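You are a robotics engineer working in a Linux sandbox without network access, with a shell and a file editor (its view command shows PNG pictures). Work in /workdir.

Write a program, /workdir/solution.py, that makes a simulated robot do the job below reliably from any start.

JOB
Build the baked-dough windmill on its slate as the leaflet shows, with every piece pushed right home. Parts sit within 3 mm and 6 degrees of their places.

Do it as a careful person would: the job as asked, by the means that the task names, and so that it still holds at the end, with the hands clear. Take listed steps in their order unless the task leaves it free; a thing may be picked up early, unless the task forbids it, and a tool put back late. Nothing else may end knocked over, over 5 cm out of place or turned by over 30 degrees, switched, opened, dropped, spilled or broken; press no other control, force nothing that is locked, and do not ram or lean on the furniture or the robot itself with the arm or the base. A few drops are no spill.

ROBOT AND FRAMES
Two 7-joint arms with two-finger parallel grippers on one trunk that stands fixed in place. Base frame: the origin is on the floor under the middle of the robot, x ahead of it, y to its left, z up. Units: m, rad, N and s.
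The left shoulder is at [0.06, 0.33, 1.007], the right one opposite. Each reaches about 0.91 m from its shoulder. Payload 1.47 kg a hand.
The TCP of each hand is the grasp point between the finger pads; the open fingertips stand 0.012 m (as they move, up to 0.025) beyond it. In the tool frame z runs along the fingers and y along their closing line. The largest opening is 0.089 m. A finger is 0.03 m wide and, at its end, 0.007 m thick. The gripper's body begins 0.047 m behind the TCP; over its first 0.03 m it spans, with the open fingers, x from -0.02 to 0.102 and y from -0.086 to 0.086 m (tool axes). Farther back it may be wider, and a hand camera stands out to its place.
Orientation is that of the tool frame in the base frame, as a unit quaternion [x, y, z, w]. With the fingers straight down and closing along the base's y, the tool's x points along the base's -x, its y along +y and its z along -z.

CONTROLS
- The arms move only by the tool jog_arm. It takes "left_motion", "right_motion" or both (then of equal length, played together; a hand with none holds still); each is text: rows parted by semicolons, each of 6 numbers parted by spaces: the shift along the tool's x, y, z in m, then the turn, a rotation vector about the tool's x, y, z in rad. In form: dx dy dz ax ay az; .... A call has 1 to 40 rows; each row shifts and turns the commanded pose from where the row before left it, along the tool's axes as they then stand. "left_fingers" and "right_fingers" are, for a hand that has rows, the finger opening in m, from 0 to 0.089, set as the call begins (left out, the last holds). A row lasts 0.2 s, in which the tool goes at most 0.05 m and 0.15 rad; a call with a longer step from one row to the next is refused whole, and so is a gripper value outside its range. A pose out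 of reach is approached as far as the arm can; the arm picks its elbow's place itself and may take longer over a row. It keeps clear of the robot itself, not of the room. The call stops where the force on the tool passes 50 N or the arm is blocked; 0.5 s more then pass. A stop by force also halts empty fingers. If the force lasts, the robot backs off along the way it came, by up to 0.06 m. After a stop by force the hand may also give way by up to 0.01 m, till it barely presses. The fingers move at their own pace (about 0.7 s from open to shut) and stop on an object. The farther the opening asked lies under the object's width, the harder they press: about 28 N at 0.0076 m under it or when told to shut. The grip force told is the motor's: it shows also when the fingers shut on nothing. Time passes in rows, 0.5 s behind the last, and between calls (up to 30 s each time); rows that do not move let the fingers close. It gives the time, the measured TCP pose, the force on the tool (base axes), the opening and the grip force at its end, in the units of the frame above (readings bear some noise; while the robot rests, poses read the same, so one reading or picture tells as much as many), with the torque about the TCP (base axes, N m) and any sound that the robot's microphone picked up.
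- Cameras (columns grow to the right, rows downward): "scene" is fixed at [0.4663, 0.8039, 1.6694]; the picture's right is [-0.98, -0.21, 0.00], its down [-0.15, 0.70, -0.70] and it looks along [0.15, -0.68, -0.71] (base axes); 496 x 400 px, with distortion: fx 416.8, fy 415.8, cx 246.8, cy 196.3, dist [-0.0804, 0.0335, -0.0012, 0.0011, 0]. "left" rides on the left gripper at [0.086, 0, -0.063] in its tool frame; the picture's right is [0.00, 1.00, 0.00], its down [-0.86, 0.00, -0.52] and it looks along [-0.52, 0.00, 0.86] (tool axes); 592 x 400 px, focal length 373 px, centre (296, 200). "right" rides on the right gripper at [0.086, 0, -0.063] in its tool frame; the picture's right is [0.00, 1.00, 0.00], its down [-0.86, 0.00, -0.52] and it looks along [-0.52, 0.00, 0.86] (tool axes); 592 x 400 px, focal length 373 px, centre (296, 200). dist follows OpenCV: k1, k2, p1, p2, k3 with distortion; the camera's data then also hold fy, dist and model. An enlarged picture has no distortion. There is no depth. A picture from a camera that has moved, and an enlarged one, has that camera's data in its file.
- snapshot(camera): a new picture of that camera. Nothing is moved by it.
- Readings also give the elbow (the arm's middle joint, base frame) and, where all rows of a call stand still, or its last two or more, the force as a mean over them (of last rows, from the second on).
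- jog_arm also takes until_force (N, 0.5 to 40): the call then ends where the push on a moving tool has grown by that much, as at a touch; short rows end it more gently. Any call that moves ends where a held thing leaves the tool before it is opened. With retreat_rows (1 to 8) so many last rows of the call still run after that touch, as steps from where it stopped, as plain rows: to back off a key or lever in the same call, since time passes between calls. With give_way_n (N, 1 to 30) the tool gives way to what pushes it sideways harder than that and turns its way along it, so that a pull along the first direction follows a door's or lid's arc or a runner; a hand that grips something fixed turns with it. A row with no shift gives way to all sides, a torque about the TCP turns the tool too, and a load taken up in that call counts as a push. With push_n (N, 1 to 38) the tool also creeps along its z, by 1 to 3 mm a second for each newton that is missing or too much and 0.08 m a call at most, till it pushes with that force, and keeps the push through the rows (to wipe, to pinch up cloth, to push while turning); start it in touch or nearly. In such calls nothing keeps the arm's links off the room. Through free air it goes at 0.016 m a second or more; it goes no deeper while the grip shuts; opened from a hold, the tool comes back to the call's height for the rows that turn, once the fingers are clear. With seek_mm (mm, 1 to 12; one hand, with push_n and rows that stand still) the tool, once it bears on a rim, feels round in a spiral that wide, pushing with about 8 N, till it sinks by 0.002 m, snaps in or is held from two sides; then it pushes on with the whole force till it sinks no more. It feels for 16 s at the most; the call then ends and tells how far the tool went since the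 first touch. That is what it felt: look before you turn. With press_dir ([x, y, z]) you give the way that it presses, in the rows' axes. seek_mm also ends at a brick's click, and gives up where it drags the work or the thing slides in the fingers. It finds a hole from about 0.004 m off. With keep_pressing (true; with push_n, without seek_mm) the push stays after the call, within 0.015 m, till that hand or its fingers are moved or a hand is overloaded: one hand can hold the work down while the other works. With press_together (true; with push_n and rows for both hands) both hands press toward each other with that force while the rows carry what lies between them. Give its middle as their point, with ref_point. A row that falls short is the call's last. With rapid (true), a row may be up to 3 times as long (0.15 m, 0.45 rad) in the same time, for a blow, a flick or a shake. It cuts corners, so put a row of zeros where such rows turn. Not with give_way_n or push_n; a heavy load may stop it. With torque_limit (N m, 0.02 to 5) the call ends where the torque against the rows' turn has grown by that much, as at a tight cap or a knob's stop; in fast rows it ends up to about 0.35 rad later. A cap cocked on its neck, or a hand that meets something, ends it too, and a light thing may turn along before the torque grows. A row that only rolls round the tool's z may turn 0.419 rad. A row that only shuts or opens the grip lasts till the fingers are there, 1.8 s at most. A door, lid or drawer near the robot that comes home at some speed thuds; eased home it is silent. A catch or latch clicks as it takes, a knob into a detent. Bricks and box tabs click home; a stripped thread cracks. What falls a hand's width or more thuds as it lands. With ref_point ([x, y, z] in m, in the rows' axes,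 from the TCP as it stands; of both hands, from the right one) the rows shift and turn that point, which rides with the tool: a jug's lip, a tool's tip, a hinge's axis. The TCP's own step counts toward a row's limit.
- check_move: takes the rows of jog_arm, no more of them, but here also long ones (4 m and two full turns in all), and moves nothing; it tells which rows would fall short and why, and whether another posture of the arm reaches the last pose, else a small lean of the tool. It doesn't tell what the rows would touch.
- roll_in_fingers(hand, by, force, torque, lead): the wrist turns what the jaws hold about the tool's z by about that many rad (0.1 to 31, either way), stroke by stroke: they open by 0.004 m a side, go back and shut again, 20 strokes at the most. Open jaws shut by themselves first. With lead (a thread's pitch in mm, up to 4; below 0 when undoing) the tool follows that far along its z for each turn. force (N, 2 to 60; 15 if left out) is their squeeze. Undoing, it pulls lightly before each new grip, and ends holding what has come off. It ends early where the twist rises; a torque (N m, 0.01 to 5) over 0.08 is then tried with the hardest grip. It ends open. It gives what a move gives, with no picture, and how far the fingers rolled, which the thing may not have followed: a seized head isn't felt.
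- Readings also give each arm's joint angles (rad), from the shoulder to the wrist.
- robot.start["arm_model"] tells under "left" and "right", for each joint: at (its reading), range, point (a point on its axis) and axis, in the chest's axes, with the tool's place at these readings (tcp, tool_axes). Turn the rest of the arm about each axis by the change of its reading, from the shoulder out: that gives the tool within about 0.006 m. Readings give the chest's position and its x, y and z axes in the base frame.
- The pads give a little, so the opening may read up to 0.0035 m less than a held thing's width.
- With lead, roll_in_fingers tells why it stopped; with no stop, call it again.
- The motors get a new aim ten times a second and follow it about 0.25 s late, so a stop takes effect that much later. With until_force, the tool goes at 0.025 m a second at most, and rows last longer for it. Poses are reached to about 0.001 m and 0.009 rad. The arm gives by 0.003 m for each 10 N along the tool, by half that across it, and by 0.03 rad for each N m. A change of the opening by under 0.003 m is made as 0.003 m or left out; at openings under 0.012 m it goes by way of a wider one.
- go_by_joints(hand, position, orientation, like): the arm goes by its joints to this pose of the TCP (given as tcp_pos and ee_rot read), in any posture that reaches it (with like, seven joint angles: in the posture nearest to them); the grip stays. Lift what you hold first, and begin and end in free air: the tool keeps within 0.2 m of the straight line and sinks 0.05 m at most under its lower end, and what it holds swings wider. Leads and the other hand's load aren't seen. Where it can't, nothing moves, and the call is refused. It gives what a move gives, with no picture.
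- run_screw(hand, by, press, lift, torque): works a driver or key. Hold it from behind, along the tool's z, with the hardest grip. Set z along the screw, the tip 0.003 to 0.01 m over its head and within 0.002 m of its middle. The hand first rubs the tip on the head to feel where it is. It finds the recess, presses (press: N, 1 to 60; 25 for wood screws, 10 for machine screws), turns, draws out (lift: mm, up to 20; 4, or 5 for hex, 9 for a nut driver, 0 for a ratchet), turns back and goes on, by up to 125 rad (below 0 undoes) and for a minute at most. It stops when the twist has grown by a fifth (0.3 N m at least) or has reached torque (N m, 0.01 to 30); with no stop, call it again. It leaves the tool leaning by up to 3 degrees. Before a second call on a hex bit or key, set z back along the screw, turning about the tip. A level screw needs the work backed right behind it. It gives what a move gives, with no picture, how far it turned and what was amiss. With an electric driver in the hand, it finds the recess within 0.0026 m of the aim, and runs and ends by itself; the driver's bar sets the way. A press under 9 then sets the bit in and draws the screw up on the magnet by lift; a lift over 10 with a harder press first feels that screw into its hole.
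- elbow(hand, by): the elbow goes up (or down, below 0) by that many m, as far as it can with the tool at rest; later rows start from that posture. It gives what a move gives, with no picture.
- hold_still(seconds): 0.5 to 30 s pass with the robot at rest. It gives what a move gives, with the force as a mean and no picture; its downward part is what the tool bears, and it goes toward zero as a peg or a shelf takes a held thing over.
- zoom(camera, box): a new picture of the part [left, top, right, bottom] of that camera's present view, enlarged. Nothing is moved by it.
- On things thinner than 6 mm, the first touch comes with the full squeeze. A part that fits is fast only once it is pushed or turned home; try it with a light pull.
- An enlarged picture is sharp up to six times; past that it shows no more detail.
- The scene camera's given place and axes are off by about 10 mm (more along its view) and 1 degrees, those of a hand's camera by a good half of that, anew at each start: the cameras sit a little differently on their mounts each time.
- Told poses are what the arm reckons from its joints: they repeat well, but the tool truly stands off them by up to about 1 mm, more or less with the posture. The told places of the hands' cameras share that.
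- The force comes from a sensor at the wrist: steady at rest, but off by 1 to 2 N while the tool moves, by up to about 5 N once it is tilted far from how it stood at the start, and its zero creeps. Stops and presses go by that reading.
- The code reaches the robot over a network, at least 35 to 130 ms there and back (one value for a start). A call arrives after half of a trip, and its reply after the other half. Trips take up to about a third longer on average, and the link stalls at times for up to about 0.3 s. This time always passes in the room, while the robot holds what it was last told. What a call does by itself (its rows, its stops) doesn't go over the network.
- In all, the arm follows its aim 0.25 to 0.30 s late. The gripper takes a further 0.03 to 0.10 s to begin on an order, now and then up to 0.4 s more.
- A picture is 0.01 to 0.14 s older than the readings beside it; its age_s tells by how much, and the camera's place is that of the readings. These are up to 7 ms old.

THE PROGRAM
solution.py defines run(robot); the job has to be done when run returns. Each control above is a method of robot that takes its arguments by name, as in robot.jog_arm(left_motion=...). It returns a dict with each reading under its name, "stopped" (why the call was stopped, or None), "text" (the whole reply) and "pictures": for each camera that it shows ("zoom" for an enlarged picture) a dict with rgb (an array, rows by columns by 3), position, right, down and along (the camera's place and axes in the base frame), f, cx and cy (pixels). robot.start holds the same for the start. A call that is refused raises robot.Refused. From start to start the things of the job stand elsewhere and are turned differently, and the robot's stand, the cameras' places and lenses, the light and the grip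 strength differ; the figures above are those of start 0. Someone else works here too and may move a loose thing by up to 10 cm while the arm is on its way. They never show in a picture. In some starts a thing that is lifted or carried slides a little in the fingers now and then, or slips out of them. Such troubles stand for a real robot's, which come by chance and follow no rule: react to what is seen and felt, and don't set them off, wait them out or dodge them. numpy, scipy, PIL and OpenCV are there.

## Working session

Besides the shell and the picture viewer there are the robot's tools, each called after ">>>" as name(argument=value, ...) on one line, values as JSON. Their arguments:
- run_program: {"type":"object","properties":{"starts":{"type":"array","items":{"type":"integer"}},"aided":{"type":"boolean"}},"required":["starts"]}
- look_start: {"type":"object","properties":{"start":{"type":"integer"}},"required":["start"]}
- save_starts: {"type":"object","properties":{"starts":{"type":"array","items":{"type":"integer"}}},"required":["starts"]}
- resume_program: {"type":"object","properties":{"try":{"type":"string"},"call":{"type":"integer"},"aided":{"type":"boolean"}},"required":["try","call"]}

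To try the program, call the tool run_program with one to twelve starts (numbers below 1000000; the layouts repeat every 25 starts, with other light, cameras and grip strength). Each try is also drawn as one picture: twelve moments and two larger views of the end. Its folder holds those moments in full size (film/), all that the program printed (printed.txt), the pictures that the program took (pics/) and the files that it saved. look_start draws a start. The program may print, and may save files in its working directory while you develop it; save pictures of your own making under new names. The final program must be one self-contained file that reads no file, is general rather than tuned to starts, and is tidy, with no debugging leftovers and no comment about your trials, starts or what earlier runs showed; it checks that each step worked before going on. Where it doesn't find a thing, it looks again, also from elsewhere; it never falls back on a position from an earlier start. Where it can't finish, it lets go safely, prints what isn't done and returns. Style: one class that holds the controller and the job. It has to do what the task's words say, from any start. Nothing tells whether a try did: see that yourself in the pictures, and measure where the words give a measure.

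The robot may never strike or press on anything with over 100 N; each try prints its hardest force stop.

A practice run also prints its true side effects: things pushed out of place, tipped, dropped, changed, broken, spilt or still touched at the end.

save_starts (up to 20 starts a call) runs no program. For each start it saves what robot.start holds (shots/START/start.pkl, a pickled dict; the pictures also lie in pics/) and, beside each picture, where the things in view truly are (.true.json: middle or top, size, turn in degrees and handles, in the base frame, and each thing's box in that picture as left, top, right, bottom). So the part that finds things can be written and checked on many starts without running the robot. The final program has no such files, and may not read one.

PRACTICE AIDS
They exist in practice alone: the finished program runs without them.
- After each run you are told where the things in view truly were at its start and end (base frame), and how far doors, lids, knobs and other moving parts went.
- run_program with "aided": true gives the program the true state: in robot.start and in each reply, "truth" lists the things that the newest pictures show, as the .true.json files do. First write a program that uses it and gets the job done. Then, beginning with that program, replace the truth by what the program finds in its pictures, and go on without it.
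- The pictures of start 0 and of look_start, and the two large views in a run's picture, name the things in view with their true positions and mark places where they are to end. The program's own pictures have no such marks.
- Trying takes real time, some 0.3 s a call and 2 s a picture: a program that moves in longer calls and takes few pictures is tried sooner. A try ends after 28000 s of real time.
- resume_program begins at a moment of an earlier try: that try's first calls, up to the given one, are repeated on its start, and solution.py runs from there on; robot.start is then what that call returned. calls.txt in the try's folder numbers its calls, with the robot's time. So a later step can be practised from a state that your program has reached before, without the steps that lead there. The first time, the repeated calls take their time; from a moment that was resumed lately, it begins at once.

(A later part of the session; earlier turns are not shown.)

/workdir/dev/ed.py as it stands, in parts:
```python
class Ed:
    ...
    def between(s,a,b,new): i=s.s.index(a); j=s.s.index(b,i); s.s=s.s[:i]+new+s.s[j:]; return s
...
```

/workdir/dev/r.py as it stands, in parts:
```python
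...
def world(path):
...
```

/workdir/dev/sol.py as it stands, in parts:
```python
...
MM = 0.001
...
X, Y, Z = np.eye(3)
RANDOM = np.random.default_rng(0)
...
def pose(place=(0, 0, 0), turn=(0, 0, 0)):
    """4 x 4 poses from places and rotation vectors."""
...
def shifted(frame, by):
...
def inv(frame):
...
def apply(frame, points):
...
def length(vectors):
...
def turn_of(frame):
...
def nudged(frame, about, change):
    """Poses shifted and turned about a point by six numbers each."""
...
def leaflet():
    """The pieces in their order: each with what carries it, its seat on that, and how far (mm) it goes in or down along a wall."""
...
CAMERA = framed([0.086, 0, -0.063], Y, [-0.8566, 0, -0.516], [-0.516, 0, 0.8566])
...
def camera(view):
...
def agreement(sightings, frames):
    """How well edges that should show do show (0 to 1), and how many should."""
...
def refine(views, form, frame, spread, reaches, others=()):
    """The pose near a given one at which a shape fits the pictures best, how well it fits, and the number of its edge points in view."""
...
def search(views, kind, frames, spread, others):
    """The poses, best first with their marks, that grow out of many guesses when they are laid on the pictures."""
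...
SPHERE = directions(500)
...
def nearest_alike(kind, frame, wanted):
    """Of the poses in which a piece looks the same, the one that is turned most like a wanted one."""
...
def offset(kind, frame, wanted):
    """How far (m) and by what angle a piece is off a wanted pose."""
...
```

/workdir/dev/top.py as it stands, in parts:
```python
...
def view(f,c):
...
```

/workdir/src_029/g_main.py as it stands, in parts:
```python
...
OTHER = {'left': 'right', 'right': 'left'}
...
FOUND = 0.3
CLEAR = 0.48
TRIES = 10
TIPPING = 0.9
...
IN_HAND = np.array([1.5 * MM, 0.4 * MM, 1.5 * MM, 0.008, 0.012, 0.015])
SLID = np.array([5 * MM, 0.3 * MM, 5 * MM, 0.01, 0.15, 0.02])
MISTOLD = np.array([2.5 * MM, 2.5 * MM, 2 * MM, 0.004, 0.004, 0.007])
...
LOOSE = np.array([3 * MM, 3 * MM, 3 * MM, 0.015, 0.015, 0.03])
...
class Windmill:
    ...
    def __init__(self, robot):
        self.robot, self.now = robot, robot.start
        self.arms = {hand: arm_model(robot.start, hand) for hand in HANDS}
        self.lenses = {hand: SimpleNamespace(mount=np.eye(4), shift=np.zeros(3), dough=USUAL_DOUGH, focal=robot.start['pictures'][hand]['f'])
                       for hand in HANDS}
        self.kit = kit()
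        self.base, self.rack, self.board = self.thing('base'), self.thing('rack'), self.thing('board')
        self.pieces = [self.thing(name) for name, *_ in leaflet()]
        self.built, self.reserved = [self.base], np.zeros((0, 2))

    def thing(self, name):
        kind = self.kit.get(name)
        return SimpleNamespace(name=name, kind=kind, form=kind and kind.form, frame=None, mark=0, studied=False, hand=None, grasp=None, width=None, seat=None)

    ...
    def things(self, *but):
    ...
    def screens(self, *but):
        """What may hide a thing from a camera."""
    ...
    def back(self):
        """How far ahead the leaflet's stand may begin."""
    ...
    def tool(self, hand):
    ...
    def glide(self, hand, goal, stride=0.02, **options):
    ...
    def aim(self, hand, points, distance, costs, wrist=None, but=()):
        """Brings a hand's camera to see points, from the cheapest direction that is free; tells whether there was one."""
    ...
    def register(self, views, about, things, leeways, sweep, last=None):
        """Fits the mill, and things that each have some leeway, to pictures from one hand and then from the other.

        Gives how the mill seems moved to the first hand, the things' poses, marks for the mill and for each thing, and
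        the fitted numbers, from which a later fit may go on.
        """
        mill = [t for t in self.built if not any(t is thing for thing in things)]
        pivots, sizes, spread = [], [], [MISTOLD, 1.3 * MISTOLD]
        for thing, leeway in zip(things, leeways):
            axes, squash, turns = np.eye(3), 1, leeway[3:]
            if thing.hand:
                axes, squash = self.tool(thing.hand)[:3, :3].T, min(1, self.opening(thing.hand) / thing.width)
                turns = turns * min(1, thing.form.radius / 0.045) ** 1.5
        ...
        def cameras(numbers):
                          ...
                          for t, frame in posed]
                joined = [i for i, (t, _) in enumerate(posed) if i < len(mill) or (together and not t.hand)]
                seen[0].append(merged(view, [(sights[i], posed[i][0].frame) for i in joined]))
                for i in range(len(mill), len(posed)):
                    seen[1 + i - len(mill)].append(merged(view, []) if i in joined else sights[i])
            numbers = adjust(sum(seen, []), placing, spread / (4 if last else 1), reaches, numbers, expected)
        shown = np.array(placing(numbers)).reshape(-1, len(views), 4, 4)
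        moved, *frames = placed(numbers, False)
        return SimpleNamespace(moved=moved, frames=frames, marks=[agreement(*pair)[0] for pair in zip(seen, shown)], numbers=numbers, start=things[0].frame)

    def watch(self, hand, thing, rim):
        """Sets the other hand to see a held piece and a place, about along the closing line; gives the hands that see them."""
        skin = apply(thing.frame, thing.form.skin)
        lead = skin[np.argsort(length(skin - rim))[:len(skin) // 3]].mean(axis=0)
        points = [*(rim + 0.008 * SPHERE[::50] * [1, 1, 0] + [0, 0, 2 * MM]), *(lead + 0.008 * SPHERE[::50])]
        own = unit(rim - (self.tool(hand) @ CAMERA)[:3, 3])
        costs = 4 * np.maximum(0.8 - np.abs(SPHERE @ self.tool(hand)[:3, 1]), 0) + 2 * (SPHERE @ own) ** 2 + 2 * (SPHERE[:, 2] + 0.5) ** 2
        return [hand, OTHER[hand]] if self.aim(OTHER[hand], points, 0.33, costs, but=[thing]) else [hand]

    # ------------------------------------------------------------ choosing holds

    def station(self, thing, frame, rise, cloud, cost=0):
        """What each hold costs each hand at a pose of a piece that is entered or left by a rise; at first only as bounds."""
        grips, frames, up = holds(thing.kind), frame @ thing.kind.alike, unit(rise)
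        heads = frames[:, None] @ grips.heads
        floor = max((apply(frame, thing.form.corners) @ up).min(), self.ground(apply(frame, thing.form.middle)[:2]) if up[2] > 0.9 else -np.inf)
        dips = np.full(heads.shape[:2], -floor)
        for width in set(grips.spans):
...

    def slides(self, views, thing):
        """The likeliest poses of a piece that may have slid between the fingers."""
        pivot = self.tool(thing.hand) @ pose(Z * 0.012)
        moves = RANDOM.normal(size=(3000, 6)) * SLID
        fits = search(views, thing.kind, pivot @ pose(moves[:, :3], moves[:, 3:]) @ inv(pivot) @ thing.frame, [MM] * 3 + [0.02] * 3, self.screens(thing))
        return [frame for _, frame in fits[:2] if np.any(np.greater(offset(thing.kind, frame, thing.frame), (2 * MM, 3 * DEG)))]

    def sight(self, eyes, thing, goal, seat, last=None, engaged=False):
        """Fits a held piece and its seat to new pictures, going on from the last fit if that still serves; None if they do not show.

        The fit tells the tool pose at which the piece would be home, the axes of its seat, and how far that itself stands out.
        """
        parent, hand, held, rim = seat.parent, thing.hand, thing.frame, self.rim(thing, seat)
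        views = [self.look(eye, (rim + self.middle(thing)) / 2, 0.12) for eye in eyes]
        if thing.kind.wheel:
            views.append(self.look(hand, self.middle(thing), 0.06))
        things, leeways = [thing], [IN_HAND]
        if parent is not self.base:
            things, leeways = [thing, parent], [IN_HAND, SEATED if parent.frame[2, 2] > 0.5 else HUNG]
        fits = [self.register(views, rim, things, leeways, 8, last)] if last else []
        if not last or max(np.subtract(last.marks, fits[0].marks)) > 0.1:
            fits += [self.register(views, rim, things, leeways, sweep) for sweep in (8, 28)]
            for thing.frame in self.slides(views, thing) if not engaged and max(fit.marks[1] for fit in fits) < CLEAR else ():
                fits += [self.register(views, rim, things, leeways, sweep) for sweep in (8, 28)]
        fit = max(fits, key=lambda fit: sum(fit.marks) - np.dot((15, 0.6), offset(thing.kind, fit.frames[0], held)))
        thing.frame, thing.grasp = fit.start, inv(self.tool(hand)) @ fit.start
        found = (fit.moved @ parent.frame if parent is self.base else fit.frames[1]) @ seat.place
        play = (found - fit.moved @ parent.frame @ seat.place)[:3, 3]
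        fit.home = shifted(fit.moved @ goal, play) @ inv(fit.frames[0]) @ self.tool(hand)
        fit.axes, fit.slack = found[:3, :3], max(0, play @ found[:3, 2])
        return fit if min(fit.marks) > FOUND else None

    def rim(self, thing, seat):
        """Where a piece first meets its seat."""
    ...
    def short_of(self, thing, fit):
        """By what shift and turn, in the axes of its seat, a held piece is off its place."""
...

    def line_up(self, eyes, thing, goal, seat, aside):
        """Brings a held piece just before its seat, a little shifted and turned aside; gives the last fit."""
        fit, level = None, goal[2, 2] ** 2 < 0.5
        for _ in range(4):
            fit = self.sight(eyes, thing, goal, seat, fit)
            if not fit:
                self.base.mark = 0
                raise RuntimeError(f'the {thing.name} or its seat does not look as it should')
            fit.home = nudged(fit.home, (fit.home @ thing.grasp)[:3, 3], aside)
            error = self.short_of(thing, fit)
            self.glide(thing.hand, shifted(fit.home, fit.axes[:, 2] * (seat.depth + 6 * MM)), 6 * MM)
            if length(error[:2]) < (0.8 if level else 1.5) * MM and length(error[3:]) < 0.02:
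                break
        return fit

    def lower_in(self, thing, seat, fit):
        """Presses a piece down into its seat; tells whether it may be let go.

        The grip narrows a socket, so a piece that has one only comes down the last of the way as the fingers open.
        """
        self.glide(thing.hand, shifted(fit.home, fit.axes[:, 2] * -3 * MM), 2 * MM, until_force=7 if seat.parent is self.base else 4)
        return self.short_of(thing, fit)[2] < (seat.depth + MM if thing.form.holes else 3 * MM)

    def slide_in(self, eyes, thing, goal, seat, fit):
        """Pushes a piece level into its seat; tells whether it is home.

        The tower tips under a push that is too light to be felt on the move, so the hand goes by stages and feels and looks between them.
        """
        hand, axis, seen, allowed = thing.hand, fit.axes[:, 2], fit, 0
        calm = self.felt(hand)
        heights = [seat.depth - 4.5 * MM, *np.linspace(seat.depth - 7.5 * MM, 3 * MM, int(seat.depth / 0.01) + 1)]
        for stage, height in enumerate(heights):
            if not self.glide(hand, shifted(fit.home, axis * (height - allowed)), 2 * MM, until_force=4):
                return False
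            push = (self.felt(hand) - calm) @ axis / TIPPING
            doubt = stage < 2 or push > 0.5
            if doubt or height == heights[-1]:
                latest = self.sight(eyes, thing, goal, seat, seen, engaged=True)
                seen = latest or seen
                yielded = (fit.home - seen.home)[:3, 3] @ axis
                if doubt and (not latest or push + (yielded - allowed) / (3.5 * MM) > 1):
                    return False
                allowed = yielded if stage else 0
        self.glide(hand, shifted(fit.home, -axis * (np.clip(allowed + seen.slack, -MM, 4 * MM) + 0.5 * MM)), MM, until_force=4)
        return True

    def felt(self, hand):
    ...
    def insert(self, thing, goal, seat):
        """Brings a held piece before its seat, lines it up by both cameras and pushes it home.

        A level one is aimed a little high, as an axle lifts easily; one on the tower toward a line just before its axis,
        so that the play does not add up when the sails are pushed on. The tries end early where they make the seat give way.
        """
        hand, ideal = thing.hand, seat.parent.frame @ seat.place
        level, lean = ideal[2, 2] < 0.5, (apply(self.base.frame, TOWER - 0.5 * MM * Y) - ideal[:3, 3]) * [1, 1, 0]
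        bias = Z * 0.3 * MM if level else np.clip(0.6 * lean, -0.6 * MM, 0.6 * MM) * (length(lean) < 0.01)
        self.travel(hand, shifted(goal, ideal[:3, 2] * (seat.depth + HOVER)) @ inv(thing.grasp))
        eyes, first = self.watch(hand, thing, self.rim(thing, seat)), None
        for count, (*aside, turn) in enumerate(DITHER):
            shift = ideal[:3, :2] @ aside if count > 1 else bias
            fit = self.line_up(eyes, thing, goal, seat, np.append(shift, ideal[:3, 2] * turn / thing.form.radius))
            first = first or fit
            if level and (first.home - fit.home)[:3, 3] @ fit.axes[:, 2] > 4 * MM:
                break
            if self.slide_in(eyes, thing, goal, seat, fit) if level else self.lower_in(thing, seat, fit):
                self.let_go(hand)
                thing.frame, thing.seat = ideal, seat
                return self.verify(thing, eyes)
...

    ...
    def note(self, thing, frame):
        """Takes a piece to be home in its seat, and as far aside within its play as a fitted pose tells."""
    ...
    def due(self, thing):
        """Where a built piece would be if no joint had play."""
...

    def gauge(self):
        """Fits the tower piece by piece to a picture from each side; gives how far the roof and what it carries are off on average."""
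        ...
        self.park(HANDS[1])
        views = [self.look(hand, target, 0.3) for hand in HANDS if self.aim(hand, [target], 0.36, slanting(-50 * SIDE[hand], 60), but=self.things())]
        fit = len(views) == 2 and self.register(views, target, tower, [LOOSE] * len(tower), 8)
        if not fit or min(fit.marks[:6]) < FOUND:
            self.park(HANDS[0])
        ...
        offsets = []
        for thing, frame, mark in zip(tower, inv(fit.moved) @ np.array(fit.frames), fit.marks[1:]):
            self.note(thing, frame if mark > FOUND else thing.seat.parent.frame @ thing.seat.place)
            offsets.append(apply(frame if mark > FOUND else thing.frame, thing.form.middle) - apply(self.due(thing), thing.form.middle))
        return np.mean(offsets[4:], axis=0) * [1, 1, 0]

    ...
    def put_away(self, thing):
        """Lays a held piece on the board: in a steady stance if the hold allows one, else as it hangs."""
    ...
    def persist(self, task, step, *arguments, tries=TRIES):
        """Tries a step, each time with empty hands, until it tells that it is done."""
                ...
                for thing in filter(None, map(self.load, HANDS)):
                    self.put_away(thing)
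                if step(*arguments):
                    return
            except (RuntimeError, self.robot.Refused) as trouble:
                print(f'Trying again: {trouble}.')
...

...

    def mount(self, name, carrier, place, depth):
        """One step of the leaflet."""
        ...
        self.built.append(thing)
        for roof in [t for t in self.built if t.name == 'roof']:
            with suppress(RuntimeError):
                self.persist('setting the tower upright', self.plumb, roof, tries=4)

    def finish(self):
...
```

View /workdir/dev/v.png

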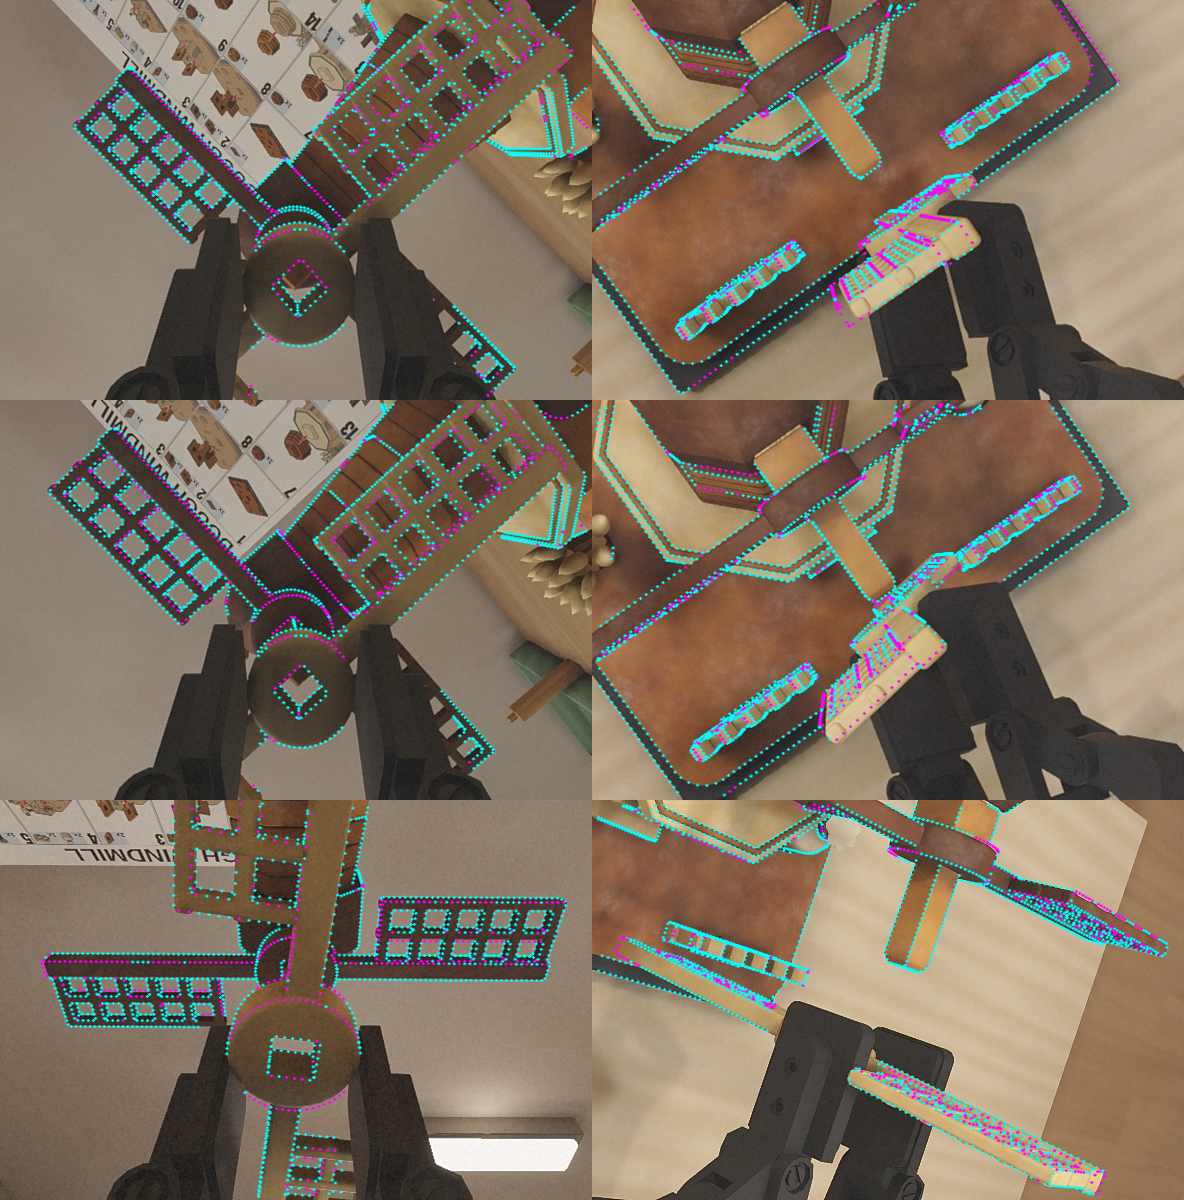

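```bash
cd /workdir && python - <<'E'
import sys; sys.path.insert(0,'dev')
from ed import Ed
with Ed('src/g_main.py') as e:
    e.between("    def slides(self, views, thing):","    def sight(self, eyes",'''    def slides(self, fit, thing):
        """The likeliest poses of a piece that may have slid or twisted between the fingers, by the pictures of a fit."""
        kind, pivot, others = thing.kind, self.tool(thing.hand) @ pose(Z * 0.012), self.screens(thing)

        def varied(frame, count, spread):
            moves = RANDOM.normal(size=(count, 6)) * spread
            return pivot @ pose(moves[:, :3], moves[:, 3:]) @ inv(pivot) @ frame

        guesses = [frame for _, frame in search(fit.views, kind, varied(thing.frame, 10000, SLID), [2 * MM] * 3 + [0.05] * 3, others)]
        guesses, fits = [*guesses, *varied(thing.frame, 16, TWISTED)], []
        for share in (1, 0.6, 0.3):
            fits += [refine(fit.views, kind.form, guess, [2 * MM] * 3 + [0.04] * 3, (12 * share + 2, 6 * share + 2, 3, 2), others) for guess in guesses]
            fits.sort(key=lambda found: -found[1])
            guesses = [guess for frame, *_ in fits[:2] for guess in varied(frame, 6, share * TWISTED)]
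        return [frame for frame, *_ in fits[:2]]

''')
    e.rep("""            for thing.frame in self.slides(views, thing) if not engaged and max(fit.marks[1] for fit in fits) < CLEAR else ():
                fits += [self.register(views, rim, things, leeways, sweep) for sweep in (8, 28)]
""","""            best = max(fits, key=lambda fit: sum(fit.marks))
            for thing.frame in self.slides(best, thing) if not engaged and best.marks[1] < CLEAR else ():
                fits += [self.register(views, rim, things, leeways, sweep) for sweep in (8, 28)]
""")
    e.rep("""        return SimpleNamespace(moved=moved, frames=frames, marks=[agreement(*pair)[0] for pair in zip(seen, shown)], numbers=numbers, start=things[0].frame)
""","""        righted = [SimpleNamespace(**dict(vars(view), told=eye @ inv(camera(view)) @ view.told)) for view, eye in zip(views, cameras(numbers))]
        return SimpleNamespace(moved=moved, frames=frames, marks=[agreement(*pair)[0] for pair in zip(seen, shown)],
                               views=righted, numbers=numbers, start=things[0].frame)
""")
    e.rep("""marks for the mill and for each thing, and
        the fitted numbers,""","""marks for the mill and for each thing, the
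        pictures with the other hand's place put right, and the fitted numbers,""")
    e.rep("SLID = np.array([5 * MM, 0.3 * MM, 5 * MM, 0.01, 0.15, 0.02])","SLID = np.array([7 * MM, 0.5 * MM, 5 * MM, 0.02, 0.15, 0.05])\nTWISTED = np.array([1.5 * MM, 0.5 * MM, 1.5 * MM, 0.025, 0.04, 0.04])")
E
./build.sh; cat > dev/g6.py <<'E'
# rerun sight() on stored pictures
from r import *
np.set_printoptions(precision=1,suppress=True,linewidth=200)
for p in sys.argv[1:]:
  for rep in range(int(__import__('os').environ.get('N',1))):
    w,V,s=world(p); t=w.all[s['i'][0]]; held=t.frame; T=w.tool(t.hand); it=iter(V); w.look=lambda *a,**k:next(it)
    name,carrier,place,depth=leaflet()[len(w.built)-1]; seat=SimpleNamespace(parent=next(b for b in w.built if b.name==carrier),place=place,depth=depth*MM)
    goal=nearest_alike(t.kind,seat.parent.frame@place,held); t0=time.process_time()
    f=w.sight([v.hand for v in V][:len(V)-t.kind.wheel],t,goal,seat)
    if not f: print(p[5:],'None'); continue
    e=w.short_of(t,f); print(p[5:-8],name[:8],np.array(f.marks)*10,(apply(f.frames[0],t.form.middle)-apply(held,t.form.middle))@T[:3,:3]*1000,np.degrees(turn_of(nearest_alike(t.kind,f.frames[0],held)@inv(held)))@T[:3,:3],'home',f.home[:3,3]*1000,f'{time.process_time()-t0:.1f}s',flush=True)
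E
export OMP_NUM_THREADS=1; R=runs/029_start212; Q=runs/028_start159; (N=2 python dev/g6.py $Q/s0648_reg.pkl $Q/s0651_reg.pkl $Q/s0663_reg.pkl $Q/s0760_reg.pkl > /tmp/a.txt 2>&1 &) ; N=2 python dev/g6.py $R/s0634_reg.pkl $R/s0637_reg.pkl $R/s0640_reg.pkl $R/s0582_reg.pkl; sleep 2; cat /tmp/a.txt
```

```text
029_start212/s0634 light sa [6.5 4.8 7.8] [ 0.6 -0.2  2.7] [-4.4  2.4  1.3] home [701.3 -25.7 946.4] 4.5s
029_start212/s0634 light sa [6.3 4.2 7.9] [-2.8  0.1  5.9] [-4.5  2.5  1.1] home [696.8 -27.8 945. ] 4.4s
029_start212/s0637 light sa [6.5 3.5 7.9] [-1.7  0.9  0.5] [-0.9 -0.6 -0.3] home [699.1 -29.8 945.5] 4.6s
029_start212/s0637 light sa [6.5 3.5 7.9] [-1.7  0.9  0.5] [-0.9 -0.6 -0.3] home [699.1 -29.8 945.5] 4.1s
029_start212/s0640 light sa [6.4 5.  8. ] [ 0.6  1.6 -2.4] [-4.5 -8.  -2.7] home [703.  -25.6 947.1] 4.2s
029_start212/s0640 light sa [6.3 4.6 8. ] [ 0.2  1.7 -2.2] [-3.9 -6.9 -2.9] home [702.8 -26.8 946.6] 4.4s
029_start212/s0582 dark sai [7.2 4.9 8.4] [-0.2  0.2 -1.3] [-1.2  0.1 -3.8] home [717.6 -28.3 943.9] 3.6s
029_start212/s0582 dark sai [7.2 4.9 8.3] [-0.2  0.2 -1.3] [-1.1  0.1 -3.8] home [717.6 -28.3 944. ] 3.1s
028_start159/s0648 light sa [6.3 5.2 8.8] [16.5 -0.2 -9.4] [-0.1 -4.7  7.9] home [567.8  72.4 962.7] 3.7s
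028_start159/s0648 light sa [6.3 5.1 8.8] [16.5 -0.2 -9.4] [ 0.  -4.7  7.9] home [567.8  72.4 962.7] 3.4s
028_start159/s0651 light sa [6.1 4.3 8.1] [1.6 0.9 0.4] [-0.8 -1.  -0.2] home [567.5  70.7 955. ] 3.9s
028_start159/s0651 light sa [6.2 5.9 8.8] [10.3 -0.3  1.2] [-2.3 -1.2  9.6] home [567.6  72.1 961.5] 3.6s
028_start159/s0663 light sa [6.1 5.8 8.8] [0.4 0.3 0.4] [ 0.2 -1.  11.2] home [571.7  72.4 962.4] 3.5s
028_start159/s0663 light sa [6.  5.6 8.8] [0.3 0.3 0.5] [-0.6 -0.9 11.1] home [571.6  72.5 962.4] 3.4s
028_start159/s0760 light sa [3.8 5.2 7.7] [ 0.7 -0.  -1.7] [0.2 0.2 0.2] home [570.7  70.5 944.5] 1.0s
028_start159/s0760 light sa [3.8 5.2 7.7] [ 0.7 -0.  -1.7] [0.2 0.2 0.2] home [570.7  70.5 944.5] 1.0s
```

```bash
cd /workdir && python - <<'E'
import re,glob,collections,numpy as np
M=collections.defaultdict(list); Y=collections.defaultdict(list); D=collections.defaultdict(list)
for f in glob.glob('runs/02[2-69]_*/log.txt'):
    name=None; L=open(f).read().split('\n'); pre=None; seq=[]
    for l in L:
        if 'MOUNT' in l: name=l.split('MOUNT ')[1].split(' real')[0]; pre=None; seq=[]
        m=re.search(r'short \[(.*?)\] \[.*?\] \[(.*?)\] home \[(.*?)\]',l)
        if m: last=([float(x) for x in m.group(2).split()],[float(x) for x in m.group(3).split()]); seq.append(last)
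        if ' felt ' in l and pre is None: pre=last; seq=[]
        if 'slide_in' in l and '!!' not in l and pre:
            ok='True' in l
            if ok and '212' not in f:
                M[name].append(pre[0][1]); Y[name].append(max(s[1][0]-pre[1][0] for s in seq)); D[name].append(max(pre[0][0]-s[0][0] for s in seq))
            else: print(f[5:17],name,ok,pre[0],[(s[0],round(s[1][0]-pre[1][0],1)) for s in seq])
            pre=None
for k in M: print(k,len(M[k]),'mark',np.sort(M[k])[:8],'yield',np.sort(Y[k])[-6:].round(1),'mill drop',np.sort(D[k])[-6:].round(1))
E
cat > dev/g7.py <<'E'
# which way watch() would look
from r import *
np.set_printoptions(precision=1,suppress=True,linewidth=200)
for d in sys.argv[1:]:
    o=d[5:]
    for l in open(d+'/log.txt'):
        if 'MOUNT' in l: name=l.split('MOUNT ')[1].split(' real')[0]
        if ' watch ' in l and 'sail' in name:
            n=int(l.split()[0]); f=min(p for p in glob.glob(d+'/*reg.pkl') if int(p.split('/s')[-1][:4])>n)
            w,V,s=world(f); t=w.all[s['i'][0]]; got=[]
            _,carrier,place,depth=leaflet()[len(w.built)-1]; seat=SimpleNamespace(parent=next(b for b in w.built if b.name==carrier),place=place,depth=depth*MM)
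            w.move=lambda h,path,*a,**k:(got.append(path[-1]),(_ for _ in ()).throw(StopIteration2))
            class StopIteration2(Exception): pass
            try: w.watch(t.hand,t,w.rim(t,seat))
            except StopIteration2: pass
            o+=f" | {name[:5]} {l.split(']')[1]}] -> {(got[0]@CAMERA)[:3,2] if got else None}"
    print(o,flush=True)
E
python - <<'E'
import sys; sys.path.insert(0,'/workdir/dev')
from ed import Ed
with Ed('/workdir/src/g_main.py') as e:
    e.rep("""about along the closing line; gives the hands that see them.\"\"\"""","""about along the closing line and across a sail; gives the hands that see them.\"\"\"""")
    e.rep("""        return [hand, OTHER[hand]] if self.aim(OTHER[hand], points, 0.33, costs""","""        if thing.kind.leans is not None and len(thing.kind.leans):
            costs = 0.6 * costs + 2.5 * (SPHERE @ thing.frame[:3, 0]) ** 2
        return [hand, OTHER[hand]] if self.aim(OTHER[hand], points, 0.33, costs""")
    e.rep("thing.kind.leans is not None and len(thing.kind.leans)","thing.name.endswith('sail')")
E
./build.sh; export OMP_NUM_THREADS=1; python dev/g7.py runs/029_*
```

```text
026_start170 hub cap False [5.1, 5.4, 7.3] [([5.0, 4.6, 8.0], 1.3), ([5.0, 4.7, 8.3], 1.5)]
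026_start170 hub cap False [5.0, 5.2, 7.3] [([5.0, 4.9, 8.3], 2.7)]
026_start170 hub cap False [5.2, 5.3, 7.2] [([5.0, 4.9, 7.8], 2.5)]
024_start125 axle False [6.7, 7.8, 6.4] [([5.8, 8.0, 6.3], 2.6)]
023_start109 hub cap False [5.2, 5.5, 7.2] [([5.0, 5.2, 7.2], 1.2)]
023_start109 hub cap False [5.3, 5.4, 7.3] [([5.0, 5.1, 7.0], 0.6)]
023_start109 hub cap False [5.3, 5.3, 7.4] [([4.6, 5.2, 7.1], 0.7)]
023_start109 hub cap False [5.3, 5.5, 7.3] [([5.1, 5.2, 7.3], 1.0)]
023_start109 hub cap False [5.3, 5.4, 7.1] [([4.4, 4.9, 7.3], 1.1)]
023_start109 hub cap False [5.3, 5.4, 7.2] [([4.8, 5.2, 7.2], 1.2)]
023_start109 hub cap False [5.1, 5.4, 7.8] [([4.7, 5.3, 7.9], 1.1)]
023_start109 hub cap False [5.1, 5.4, 7.8] [([4.5, 5.4, 6.5], 1.1)]
023_start109 hub cap False [4.0, 4.7, 3.9] [([4.1, 4.8, 3.2], -1.6), ([3.6, 5.1, 4.0], -1.0)]
023_start109 hub cap False [5.2, 5.3, 7.4] [([4.7, 5.4, 7.4], 0.2)]
023_start109 hub cap False [5.2, 5.2, 7.9] [([4.3, 5.3, 7.9], 0.8)]
023_start112 hub cap False [4.6, 6.1, 8.3] [([4.2, 5.4, 8.1], 1.2)]
023_start112 hub cap False [3.3, 5.8, 6.8] []
023_start112 hub cap False [4.8, 5.5, 8.3] [([4.6, 5.1, 8.0], 2.2)]
023_start112 hub cap False [4.8, 5.7, 7.6] [([4.8, 5.2, 8.4], 1.9)]
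023_start117 hub cap False [3.9, 4.7, 7.4] [([3.4, 4.6, 7.6], 0.7)]
023_start117 hub cap False [3.9, 4.5, 7.3] [([3.5, 4.5, 7.8], 0.8)]
023_start117 hub cap False [4.1, 4.1, 7.4] [([3.6, 4.3, 7.6], 1.1)]
023_start117 hub cap False [4.0, 4.3, 7.2] [([3.6, 4.0, 7.5], 1.0)]
023_start117 hub cap False [4.1, 4.3, 7.3] []
023_start117 hub cap False [4.1, 4.2, 7.6] [([3.7, 4.1, 7.0], 1.4)]
023_start117 hub cap False [4.0, 5.3, 7.3] [([3.7, 4.7, 7.6], 2.2)]
023_start117 hub cap False [4.1, 5.0, 7.0] [([3.7, 4.8, 7.7], 1.2)]
023_start117 hub cap False [4.0, 5.3, 7.4] [([3.8, 5.0, 7.7], 1.3)]
023_start117 hub cap False [4.0, 5.3, 7.5] [([3.5, 4.9, 7.8], 0.2)]
023_start117 hub cap False [4.1, 5.1, 7.2] [([3.8, 4.8, 7.5], 0.6)]
023_start117 hub cap False [3.8, 4.3, 7.1] []
023_start117 hub cap False [4.2, 4.9, 6.7] [([3.5, 4.5, 5.8], 0.3)]
023_start104 hub cap False [4.5, 4.9, 7.4] [([4.4, 4.8, 7.4], 1.0)]
023_start104 hub cap False [4.4, 5.1, 7.0] [([4.2, 4.8, 7.3], 0.3)]
023_start104 hub cap False [4.2, 5.1, 7.6] [([3.9, 5.4, 7.0], 1.0)]
023_start104 hub cap False [4.2, 5.3, 7.0] [([4.2, 4.6, 7.0], 0.8)]
024_start126 dark sail False [7.3, 5.0, 8.2] [([7.0, 5.1, 8.3], 2.1), ([7.0, 5.2, 8.3], 2.3), ([6.6, 5.1, 7.4], 2.7)]
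024_start126 dark sail False [6.7, 5.2, 8.1] [([6.9, 5.2, 8.0], 1.1), ([7.0, 5.1, 5.8], 2.5)]
029_start212 axle True [7.3, 7.9, 6.8] [([7.5, 7.9, 7.0], -0.1), ([7.5, 8.0, 7.1], -0.1), ([7.7, 8.2, 7.1], 0.3)]
029_start212 dark sail True [7.3, 4.8, 8.4] [([7.2, 4.8, 8.3], 0.1), ([7.1, 4.8, 8.2], 0.3), ([7.0, 4.8, 7.4], 0.1)]
029_start212 light sail False [6.3, 3.6, 8.0] [([5.8, 3.7, 7.5], 0.3), ([5.3, 3.7, 7.5], 0.6)]
029_start212 light sail True [3.9, 3.9, 3.7] [([4.0, 4.1, 5.9], 0.0), ([3.9, 4.1, 6.5], 0.2), ([4.1, 4.1, 4.8], 11.3)]
029_start212 light sail True [4.9, 6.3, 8.7] [([4.1, 5.6, 8.7], 0.5), ([3.7, 5.7, 8.5], 1.0), ([3.5, 5.1, 7.2], -0.2)]
029_start212 hub cap True [4.4, 5.5, 6.7] [([4.2, 5.0, 6.3], 0.8), ([4.4, 5.1, 6.7], 1.0), ([4.2, 4.4, 4.6], 0.2)]
029_start201 axle False [7.1, 7.3, 6.8] [([7.4, 7.2, 6.5], 0.2), ([7.3, 7.1, 6.7], -0.1), ([6.3, 7.2, 6.4], 1.6)]
axle 38 mark [6.6 6.9 6.9 6.9 7.  7.1 7.1 7.1] yield [1.3 1.4 1.6 1.9 1.9 2.5] mill drop [0.7 0.8 0.8 1.1 1.3 1.6]
dark sail 37 mark [4.4 4.4 4.5 4.6 4.7 4.7 4.8 4.8] yield [0.7 0.8 1.  1.2 1.9 3.1] mill drop [0.4 0.4 0.7 0.9 0.9 1. ]
light sail 35 mark [3.9 4.  4.  4.3 4.4 4.4 4.5 4.5] yield [0.7 0.8 0.8 0.9 0.9 1. ] mill drop [0.7 0.8 1.  1.1 1.2 1.7]
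hub cap 33 mark [4.2 4.4 4.5 4.6 4.6 4.6 4.6 4.7] yield [0.9 0.9 1.  1.2 1.3 1.3] mill drop [0.6 0.6 0.6 0.6 0.8 1. ]
029_start200 | dark   [ 0.1 -0.1 -1. ] -> [ 0.1 -0.1 -1. ] | light  [ 0.1 -1.  -0.2] -> [ 0.1 -1.  -0.2]
029_start201 | dark   [-0.4  0.5 -0.8] -> [-0.5  0.3 -0.8] | light  [-0.3 -0.9 -0.4] -> [-0.6 -0.8 -0.2]
029_start203 | dark   [ 0.1 -0.1 -1. ] -> [ 0.1 -0.1 -1. ] | light  [-0. -0. -1.] -> None
029_start204 | dark   [ 0.2 -0.1 -1. ] -> [ 0.2  0.1 -1. ] | light  [-0.3 -0.8 -0.4] -> [-0.3 -0.8 -0.4]
029_start205 | dark   [-0.4  0.5 -0.8] -> [-0.4  0.5 -0.8] | light  [-0.3 -0.8 -0.4] -> [-0.5 -0.8 -0.1]
029_start207 | dark   [-0.4  0.5 -0.8] -> [-0.4  0.2 -0.9] | light  [-0.4 -0.7 -0.5] -> [-0.6 -0.8 -0.2]
029_start208 | dark   [-0.4  0.5 -0.8] -> [-0.5  0.3 -0.8] | light  [-0.3 -0.9 -0.4] -> [-0.4 -0.9 -0.2]
029_start210 | dark   [-0.4  0.6 -0.7] -> [-0.4  0.5 -0.8] | light  [-0.1 -1.  -0.2] -> [-0.1 -1.  -0.2]
029_start212 | dark   [-0.4  0.6 -0.7] -> [-0.2  0.3 -0.9] | light  [-0.1 -0.  -1. ] -> [ 0.1 -1.   0.1] | light  [-0.   0.8 -0.6] -> [-0.3  0.9 -0.2]
029_start217 | dark   [-0. -0. -1.] -> [-0.1 -0.  -1. ] | light  [ 0.1 -1.  -0.2] -> [ 0.1 -1.  -0.2]
```

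```bash
cd /workdir && python - <<'E'
import sys; sys.path.insert(0,'/workdir/dev')
from ed import Ed
with Ed('/workdir/src/g_main.py') as e:
    e.between("        if thing.name.endswith('sail'):\n            costs","    # ------------------------------------------------------------ choosing holds",'''        choices = [0.6 * costs + 2.5 * (SPHERE @ thing.frame[:3, 0]) ** 2, costs] if thing.name.endswith('sail') else [costs]
        return [hand, OTHER[hand]] if any(self.aim(OTHER[hand], points, 0.33, choice, but=[thing]) for choice in choices) else [hand]

''')
    e.between("    def line_up(self","    def lower_in(",'''    def line_up(self, eyes, thing, goal, seat, aside):
        """Brings a held piece just before its seat, a little shifted and turned aside; gives the last fit.

        A level push that misses would shift the tower, so it takes a sure fit; a little less so each time that the piece is taken anew.
        """
        fit, level = None, goal[2, 2] ** 2 < 0.5
        needed = SURE - 0.03 * thing.doubts if level else FOUND
        for _ in range(5):
            fit = self.sight(eyes, thing, goal, seat, fit if fit and fit.marks[1] > needed else None)
            if not fit:
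                self.base.mark = 0
                raise RuntimeError(f'the {thing.name} or its seat does not look as it should')
            fit.home = nudged(fit.home, (fit.home @ thing.grasp)[:3, 3], aside)
            error, sure = self.short_of(thing, fit), fit.marks[1] > needed
            self.glide(thing.hand, shifted(fit.home, fit.axes[:, 2] * (seat.depth + (6 * MM if sure else 12 * MM))), 6 * MM)
            if sure and length(error[:2]) < (0.8 if level else 1.5) * MM and length(error[3:]) < 0.02:
                break
        if not sure:
            thing.doubts += 1
            raise RuntimeError(f'the {thing.name} does not show well enough in the hand')
        return fit

''')
    e.between("        heights = [seat.depth - 4.5 * MM","        self.glide(hand, shifted(fit.home, -axis",'''        heights = [seat.depth - 4.5 * MM, *np.linspace(seat.depth - 7.5 * MM, 3 * MM, round(seat.depth / 0.005))]
        for stage, height in enumerate(heights):
            if not self.glide(hand, shifted(fit.home, axis * (height - allowed)), 2 * MM, until_force=4):
                return False
            push = (self.felt(hand) - calm) @ axis / TIPPING
            latest = self.sight(eyes, thing, goal, seat, seen, engaged=True)
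            seen = latest or seen
            yielded = (fit.home - seen.home)[:3, 3] @ axis
            shifts = not latest or latest.marks[0] < fit.marks[0] - 0.22 or push + (yielded - allowed) / (3.5 * MM) > 1 or yielded > 5 * MM
            if shifts and (height > heights[-1] or push > 0.5):
                return False
            allowed = yielded if stage else 0
''')
    e.rep("""            if level and (first.home - fit.home)[:3, 3] @ fit.axes[:, 2] > 4 * MM:
                break
""","""            if level and ((first.home - fit.home)[:3, 3] @ fit.axes[:, 2] > 3.5 * MM or fit.marks[0] < first.marks[0] - 0.15):
                break
            self.jolted = level
""")
    e.rep("CLEAR = 0.48","SURE = 0.42\nCLEAR = 0.48")
    e.rep("mark=0, studied=False, hand=None","mark=0, studied=False, doubts=0, hand=None")
    e.rep("self.built, self.reserved = [self.base], np.zeros((0, 2))","self.built, self.reserved, self.jolted = [self.base], np.zeros((0, 2)), False")
    e.rep("""                    self.put_away(thing)
                if step""","""                    self.put_away(thing)
                if self.jolted:
                    self.set_upright()
                if step""")
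    e.rep("""        for roof in [t for t in self.built if t.name == 'roof']:
            with suppress(RuntimeError):
                self.persist('setting the tower upright', self.plumb, roof, tries=4)
""","""        self.set_upright()
""")
    e.rep("""    def mount(self, name""","""    def set_upright(self):
        self.jolted = False
        for roof in [t for t in self.built if t.name == 'roof']:
            with suppress(RuntimeError):
                self.persist('setting the tower upright', self.plumb, roof, tries=4)

    def mount(self, name""")
    e.between("        fit = len(views) == 2 and self.register(views, target","        if not fit or min",'''        fit = len(views) == 2 and self.fit_tower(views, target, tower)
''')
    e.rep("""    def gauge(self):""",'''    def fit_tower(self, views, about, tower):
        """Fits the pieces of the tower where they were or, if that does not serve, from starts farther and farther back."""
        known, fits = [thing.frame for thing in tower], []
        for frames in [known] + [[shifted(self.due(thing), back * MM * self.base.frame[:3, 1]) for thing in tower] for back in (0, 4, 8, 12)]:
            for thing, frame in zip(tower, frames):
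                thing.frame = frame
            fits.append(self.register(views, about, tower, [LOOSE] * len(tower), 8))
            if min(fits[-1].marks[1:6]) > CLEAR:
                break
        for thing, frame in zip(tower, known):
            thing.frame = frame
        return max(fits, key=lambda fit: sum(fit.marks))

    def gauge(self):''')
E
./build.sh; cat > dev/g8.py <<'E'
# gauge offline: g8.py RUNDIR [from call]
from r import *
np.set_printoptions(precision=1,suppress=True,linewidth=200)
d=sys.argv[1]; n0=int(sys.argv[2]) if len(sys.argv)>2 else 0
for l in open(d+'/log.txt'):
    if ('GAUGE' in l or '!! gauge' in l) and int(l.split()[0])>=n0:
        n=int(l.split()[0]); f=max(p for p in glob.glob(d+'/*reg.pkl') if int(p.split('/s')[-1][:4])<=n)
        w,V,s=world(f); tower=[w.all[i] for i in s['i']]; t0=time.process_time(); fit=w.fit_tower(V,s['args'][0],tower)
        off=np.array([apply(fr,t.form.middle)-apply(w.due(t),t.form.middle) for t,fr in zip(tower,inv(fit.moved)@np.array(fit.frames))])*1000
        print(n,np.array(fit.marks)*10,'x',off[:,0],f'{time.process_time()-t0:.0f}s',l.split('GAUGE')[-1][:14].strip(),flush=True)
E
export OMP_NUM_THREADS=1; (python dev/g8.py runs/028_start159 > /tmp/a.txt 2>&1; python dev/g8.py runs/026_start152 >> /tmp/a.txt 2>&1) & python dev/g8.py runs/029_start212; python dev/g8.py runs/029_start208; wait; cat /tmp/a.txt
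```

```text
426 [6.2 8.7 9.3 7.6 8.  6.9] x [0.7 1.3 1.9 2.2 1.9] 1s [ 1.9 -1.9]
443 [6.1 8.7 8.  6.4 8.3 7. ] x [ 0.5  1.2  1.1  0.4 -0.5] 1s [-0.5  0. ]
472 [6.2 8.7 9.  7.6 8.2 7.  6.1] x [ 0.6  1.3  0.6  0.3 -0.3 -0.1] 1s [-0.2  0.1]
523 [6.1 8.7 8.5 5.9 8.1 7.1 7.5 8.3] x [0.6 1.4 0.9 0.5 0.9 1.2 0.8] 1s [ 1.  -0.3]
540 [6.1 8.7 8.  6.3 8.1 7.2 7.2 8.1] x [ 0.5  1.3  0.9  0.3 -0.7 -0.3 -0.8] 1s [-0.6  0.1]
618 [6.1 8.7 7.7 5.5 8.5 7.4 7.2 8.1 6.1] x [ 0.5  1.3  1.1  0.2 -0.2  0.1 -0.4 -0.7] 1s [-0.3  0.2]
760 [6.2 5.8 8.3 5.  5.5 7.4 4.6 7.3 3.7 3.7] x [ 6.9 10.7  8.5  7.  11.5  6.8 11.3  6.   6.2] 4s 760  1843s
765 [6.2 5.9 8.1 7.3 8.  7.8 5.  7.5 3.8 3.8] x [ 6.9 10.7 11.3 11.1 11.4 10.3 11.6  5.9  6. ] 3s [ 1.7 -0.9]
816 [3.  8.6 7.5 7.  7.6 7.6 7.6 7.5 5.6 5.  6.2] x [0.4 1.  2.5 2.4 2.9 3.4 2.7 1.7 1.3 2.7] 3s [ 5.7 -3.4]
399 [5.9 8.4 8.1 8.  8.  6.7] x [0.7 0.8 1.2 0.9 0.8] 1s [0.8 0.1]  ga
415 [6.  8.4 7.2 6.7 8.1 6.7] x [ 0.5  0.9  0.9  0.3 -0.6] 1s [-0.6  0.7]
441 [5.9 8.4 8.  7.3 8.  6.7 7.5] x [ 0.6  0.9  0.7  0.4 -0.2 -0.1] 1s [-0.2  0.6]
490 [5.9 8.4 7.9 7.  8.3 6.8 6.8 7.9] x [0.6 1.1 0.8 1.1 1.4 1.8 1.3] 1s [ 1.5 -0.1]
506 [5.8 8.4 7.8 6.7 8.2 6.9 7.6 7.9] x [0.7 1.  1.  1.1 0.4 0.7 0.2] 1s [0.4 0. ]  ga
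558 [5.8 8.4 6.8 5.5 8.5 7.3 7.3 7.8 5.9] x [0.7 0.8 0.9 1.  1.3 1.6 1.2 1.2] 1s [1.3 0.3]  ga
573 [5.8 8.4 6.5 5.6 8.4 7.2 6.6 7.8 5.9] x [ 0.7  0.8  0.8  0.9  0.1  0.5  0.1 -0.1] 1s [ 0.2 -0.2]
620 [5.8 8.4 6.2 5.8 8.  7.4 7.7 7.7 5.8 6. ] x [ 0.8  1.1  1.6  0.7  0.3  0.6  0.2  0.1 -0. ] 1s [ 0.2 -1.1]
635 [5.8 8.3 6.6 5.8 8.3 7.4 7.6 7.6 5.4 5.3] x [ 0.8  1.1  1.4  0.3 -0.5 -0.3 -0.6  0.1 -0.3] 1s [-0.3  0.4]
687 [5.8 8.4 6.  5.9 8.1 7.1 7.7 7.5 5.4 5.3 5.2] x [ 0.7  1.2  1.5  0.4 -0.4 -0.1 -0.2  0.2 -0.8 -1.5] 1s [-0.5  0.4]
791 [5.  6.  5.4 4.7 6.  6.2 5.7 5.5 5.  4.7] x [ 1.9  1.8  2.2 -0.3  2.4  4.5  2.8  3.5  2.9] 4s [3.2 0.9]  ga
806 [4.7 6.5 5.8 5.2 5.3 6.  6.6 6.1 5.  5. ] x [ 3.6  3.3  3.3 -0.5  4.   7.2  3.6  3.6  3.8] 1s [ 4.4 -1.9]
821 [6.3 8.7 8.1 7.  6.8 8.  7.8 8.1 6.4 6.8] x [ 4.6  5.4  6.3 -5.3  5.   4.9  4.9  4.5  4.5] 1s [4.8 1. ]  ga
835 [6.1 8.8 7.8 5.6 6.1 7.8 6.9 8.1 5.9 6.8] x [  1.8   2.3   2.4 -10.6   0.8   1.1   0.8   1.5   0.5] 1s [0.9 0.7]  ga
901 [6.2 8.8 6.6 5.9 6.5 8.  7.1 7.7 6.5 7.  5.6] x [  1.5   1.4   1.  -12.9  -0.    0.2  -0.1  -0.3  -0.2  -1. ] 1s [-0.2  0.3]
407 [6.2 8.6 7.9 6.6 8.3 7.1] x [-0.2 -0.2 -0.2 -0.5 -0.6] 1s [-0.6 -0.4]
437 [6.2 8.6 8.8 7.1 8.4 7.  6.3] x [-0.1 -0.1 -0.3 -0.3 -0.1  0.2] 1s [ 0.  -0.1]
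490 [6.1 8.6 7.1 7.2 8.4 6.9 6.5 8.1] x [-0.  -0.   0.   0.1  0.4  0.9  0.3] 1s [0.5 0.1]  ga
536 [6.2 8.6 6.4 5.7 8.4 7.4 7.2 8.1 6.1] x [-0.   0.1  0.1  0.4  0.6  1.1  0.6  0.6] 1s [0.7 0.2]  ga
582 [6.1 8.6 6.3 6.1 8.3 7.5 6.7 7.7 6.  6.1] x [0.3 0.1 0.7 0.8 1.1 1.7 1.1 1.  1. ] 1s [1.2 0.4]  ga
596 [6.1 8.6 6.3 6.1 8.3 7.5 6.7 7.7 6.  6.1] x [0.3 0.1 0.7 0.8 1.1 1.7 1.1 1.  1. ] 1s 596  1471s
599 [6.1 8.6 6.3 6.1 8.3 7.5 6.7 7.7 6.  6.1] x [0.3 0.1 0.7 0.8 1.1 1.7 1.1 1.  1. ] 1s 599  1485s
602 [6.1 8.6 6.3 6.1 8.3 7.5 6.7 7.7 6.  6.1] x [0.3 0.1 0.7 0.8 1.1 1.7 1.1 1.  1. ] 1s 602  1500s
653 [6.  8.6 6.7 6.3 7.9 7.4 6.7 7.4 6.  6.5 5.8] x [0.2 0.4 1.5 0.7 1.  1.6 1.  0.9 1.  0.9] 1s [ 1.1 -0. ]
```

```bash
cd /workdir && python - <<'E'
import sys; sys.path.insert(0,'/workdir/dev')
from ed import Ed
with Ed('/workdir/src/g_main.py') as e:
    e.rep("for back in (0, 4, 8, 12)]:","for back in range(0, 14, 2)]:")
    e.rep("""            if min(fits[-1].marks[1:6]) > CLEAR:
                break""","""            if fits[-1].marks[1] > 0.78 and min(fits[-1].marks[:6]) > CLEAR:
                break""")
    e.rep("        return max(fits, key=lambda fit: sum(fit.marks))\n\n    def gauge","        return max(fits, key=lambda fit: 4 * fit.marks[0] + sum(fit.marks))\n\n    def gauge")
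    e.rep("""            self.note(thing, frame if mark > FOUND else thing.seat.parent.frame @ thing.seat.place)
            offsets.append(apply(frame if mark > FOUND else thing.frame, thing.form.middle) - apply(self.due(thing), thing.form.middle))
""","""            seat = thing.seat.parent.frame @ thing.seat.place
            if mark < FOUND or ('storey' in thing.name and offset(thing.kind, frame, seat)[0] > 3 * MM):
                frame = seat
            self.note(thing, frame)
            offsets.append(apply(frame, thing.form.middle) - apply(self.due(thing), thing.form.middle))
""")
E
./build.sh; export OMP_NUM_THREADS=1; (python dev/g8.py runs/028_start159 > /tmp/a.txt 2>&1) & python dev/g8.py runs/029_start212 700; wait; cat /tmp/a.txt
```

```text
760 [6.2 8.6 8.2 7.1 8.1 7.8 7.5 7.7 4.5 4.9] x [10.4 11.3 11.7 11.5 11.7 12.2 11.9  8.6  8.7] 7s 760  1843s
765 [6.2 8.7 7.9 6.9 8.1 7.7 7.4 7.9 4.5 4.3] x [10.2 11.  11.2 11.2 11.3 11.7 11.6  7.9  9.1] 6s [ 1.7 -0.9]
816 [6.1 8.6 6.6 7.  8.2 7.6 7.5 7.9 5.1 4.2 4.5] x [10.2 10.6 11.8 11.9 12.1 12.5 12.2 10.2  9.   9.9] 6s [ 5.7 -3.4]
791 [6.7 8.8 8.2 7.4 8.4 8.1 8.  7.8 5.  4.4] x [11.5 12.3 13.5 12.9 13.4 13.1 13.3 10.  10.6] 7s [3.2 0.9]  ga
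806 [6.5 8.7 7.9 7.  8.2 8.  7.7 8.  6.5 4.5] x [ 9.5 10.3 11.9 10.5  9.6  9.3  9.4  9.1  7.6] 5s [ 4.4 -1.9]
821 [6.3 8.7 8.1 7.  6.8 8.  7.8 8.1 6.4 6.8] x [ 4.6  5.4  6.3 -5.3  5.   4.9  4.9  4.5  4.5] 1s [4.8 1. ]  ga
835 [6.1 8.8 7.8 5.6 6.1 7.8 6.9 8.1 5.9 6.8] x [  1.8   2.3   2.4 -10.6   0.8   1.1   0.8   1.5   0.5] 1s [0.9 0.7]  ga
901 [6.2 8.8 6.6 5.9 6.5 8.  7.1 7.7 6.5 7.  5.6] x [  1.5   1.4   1.  -12.9  -0.    0.2  -0.1  -0.3  -0.2  -1. ] 1s [-0.2  0.3]
```

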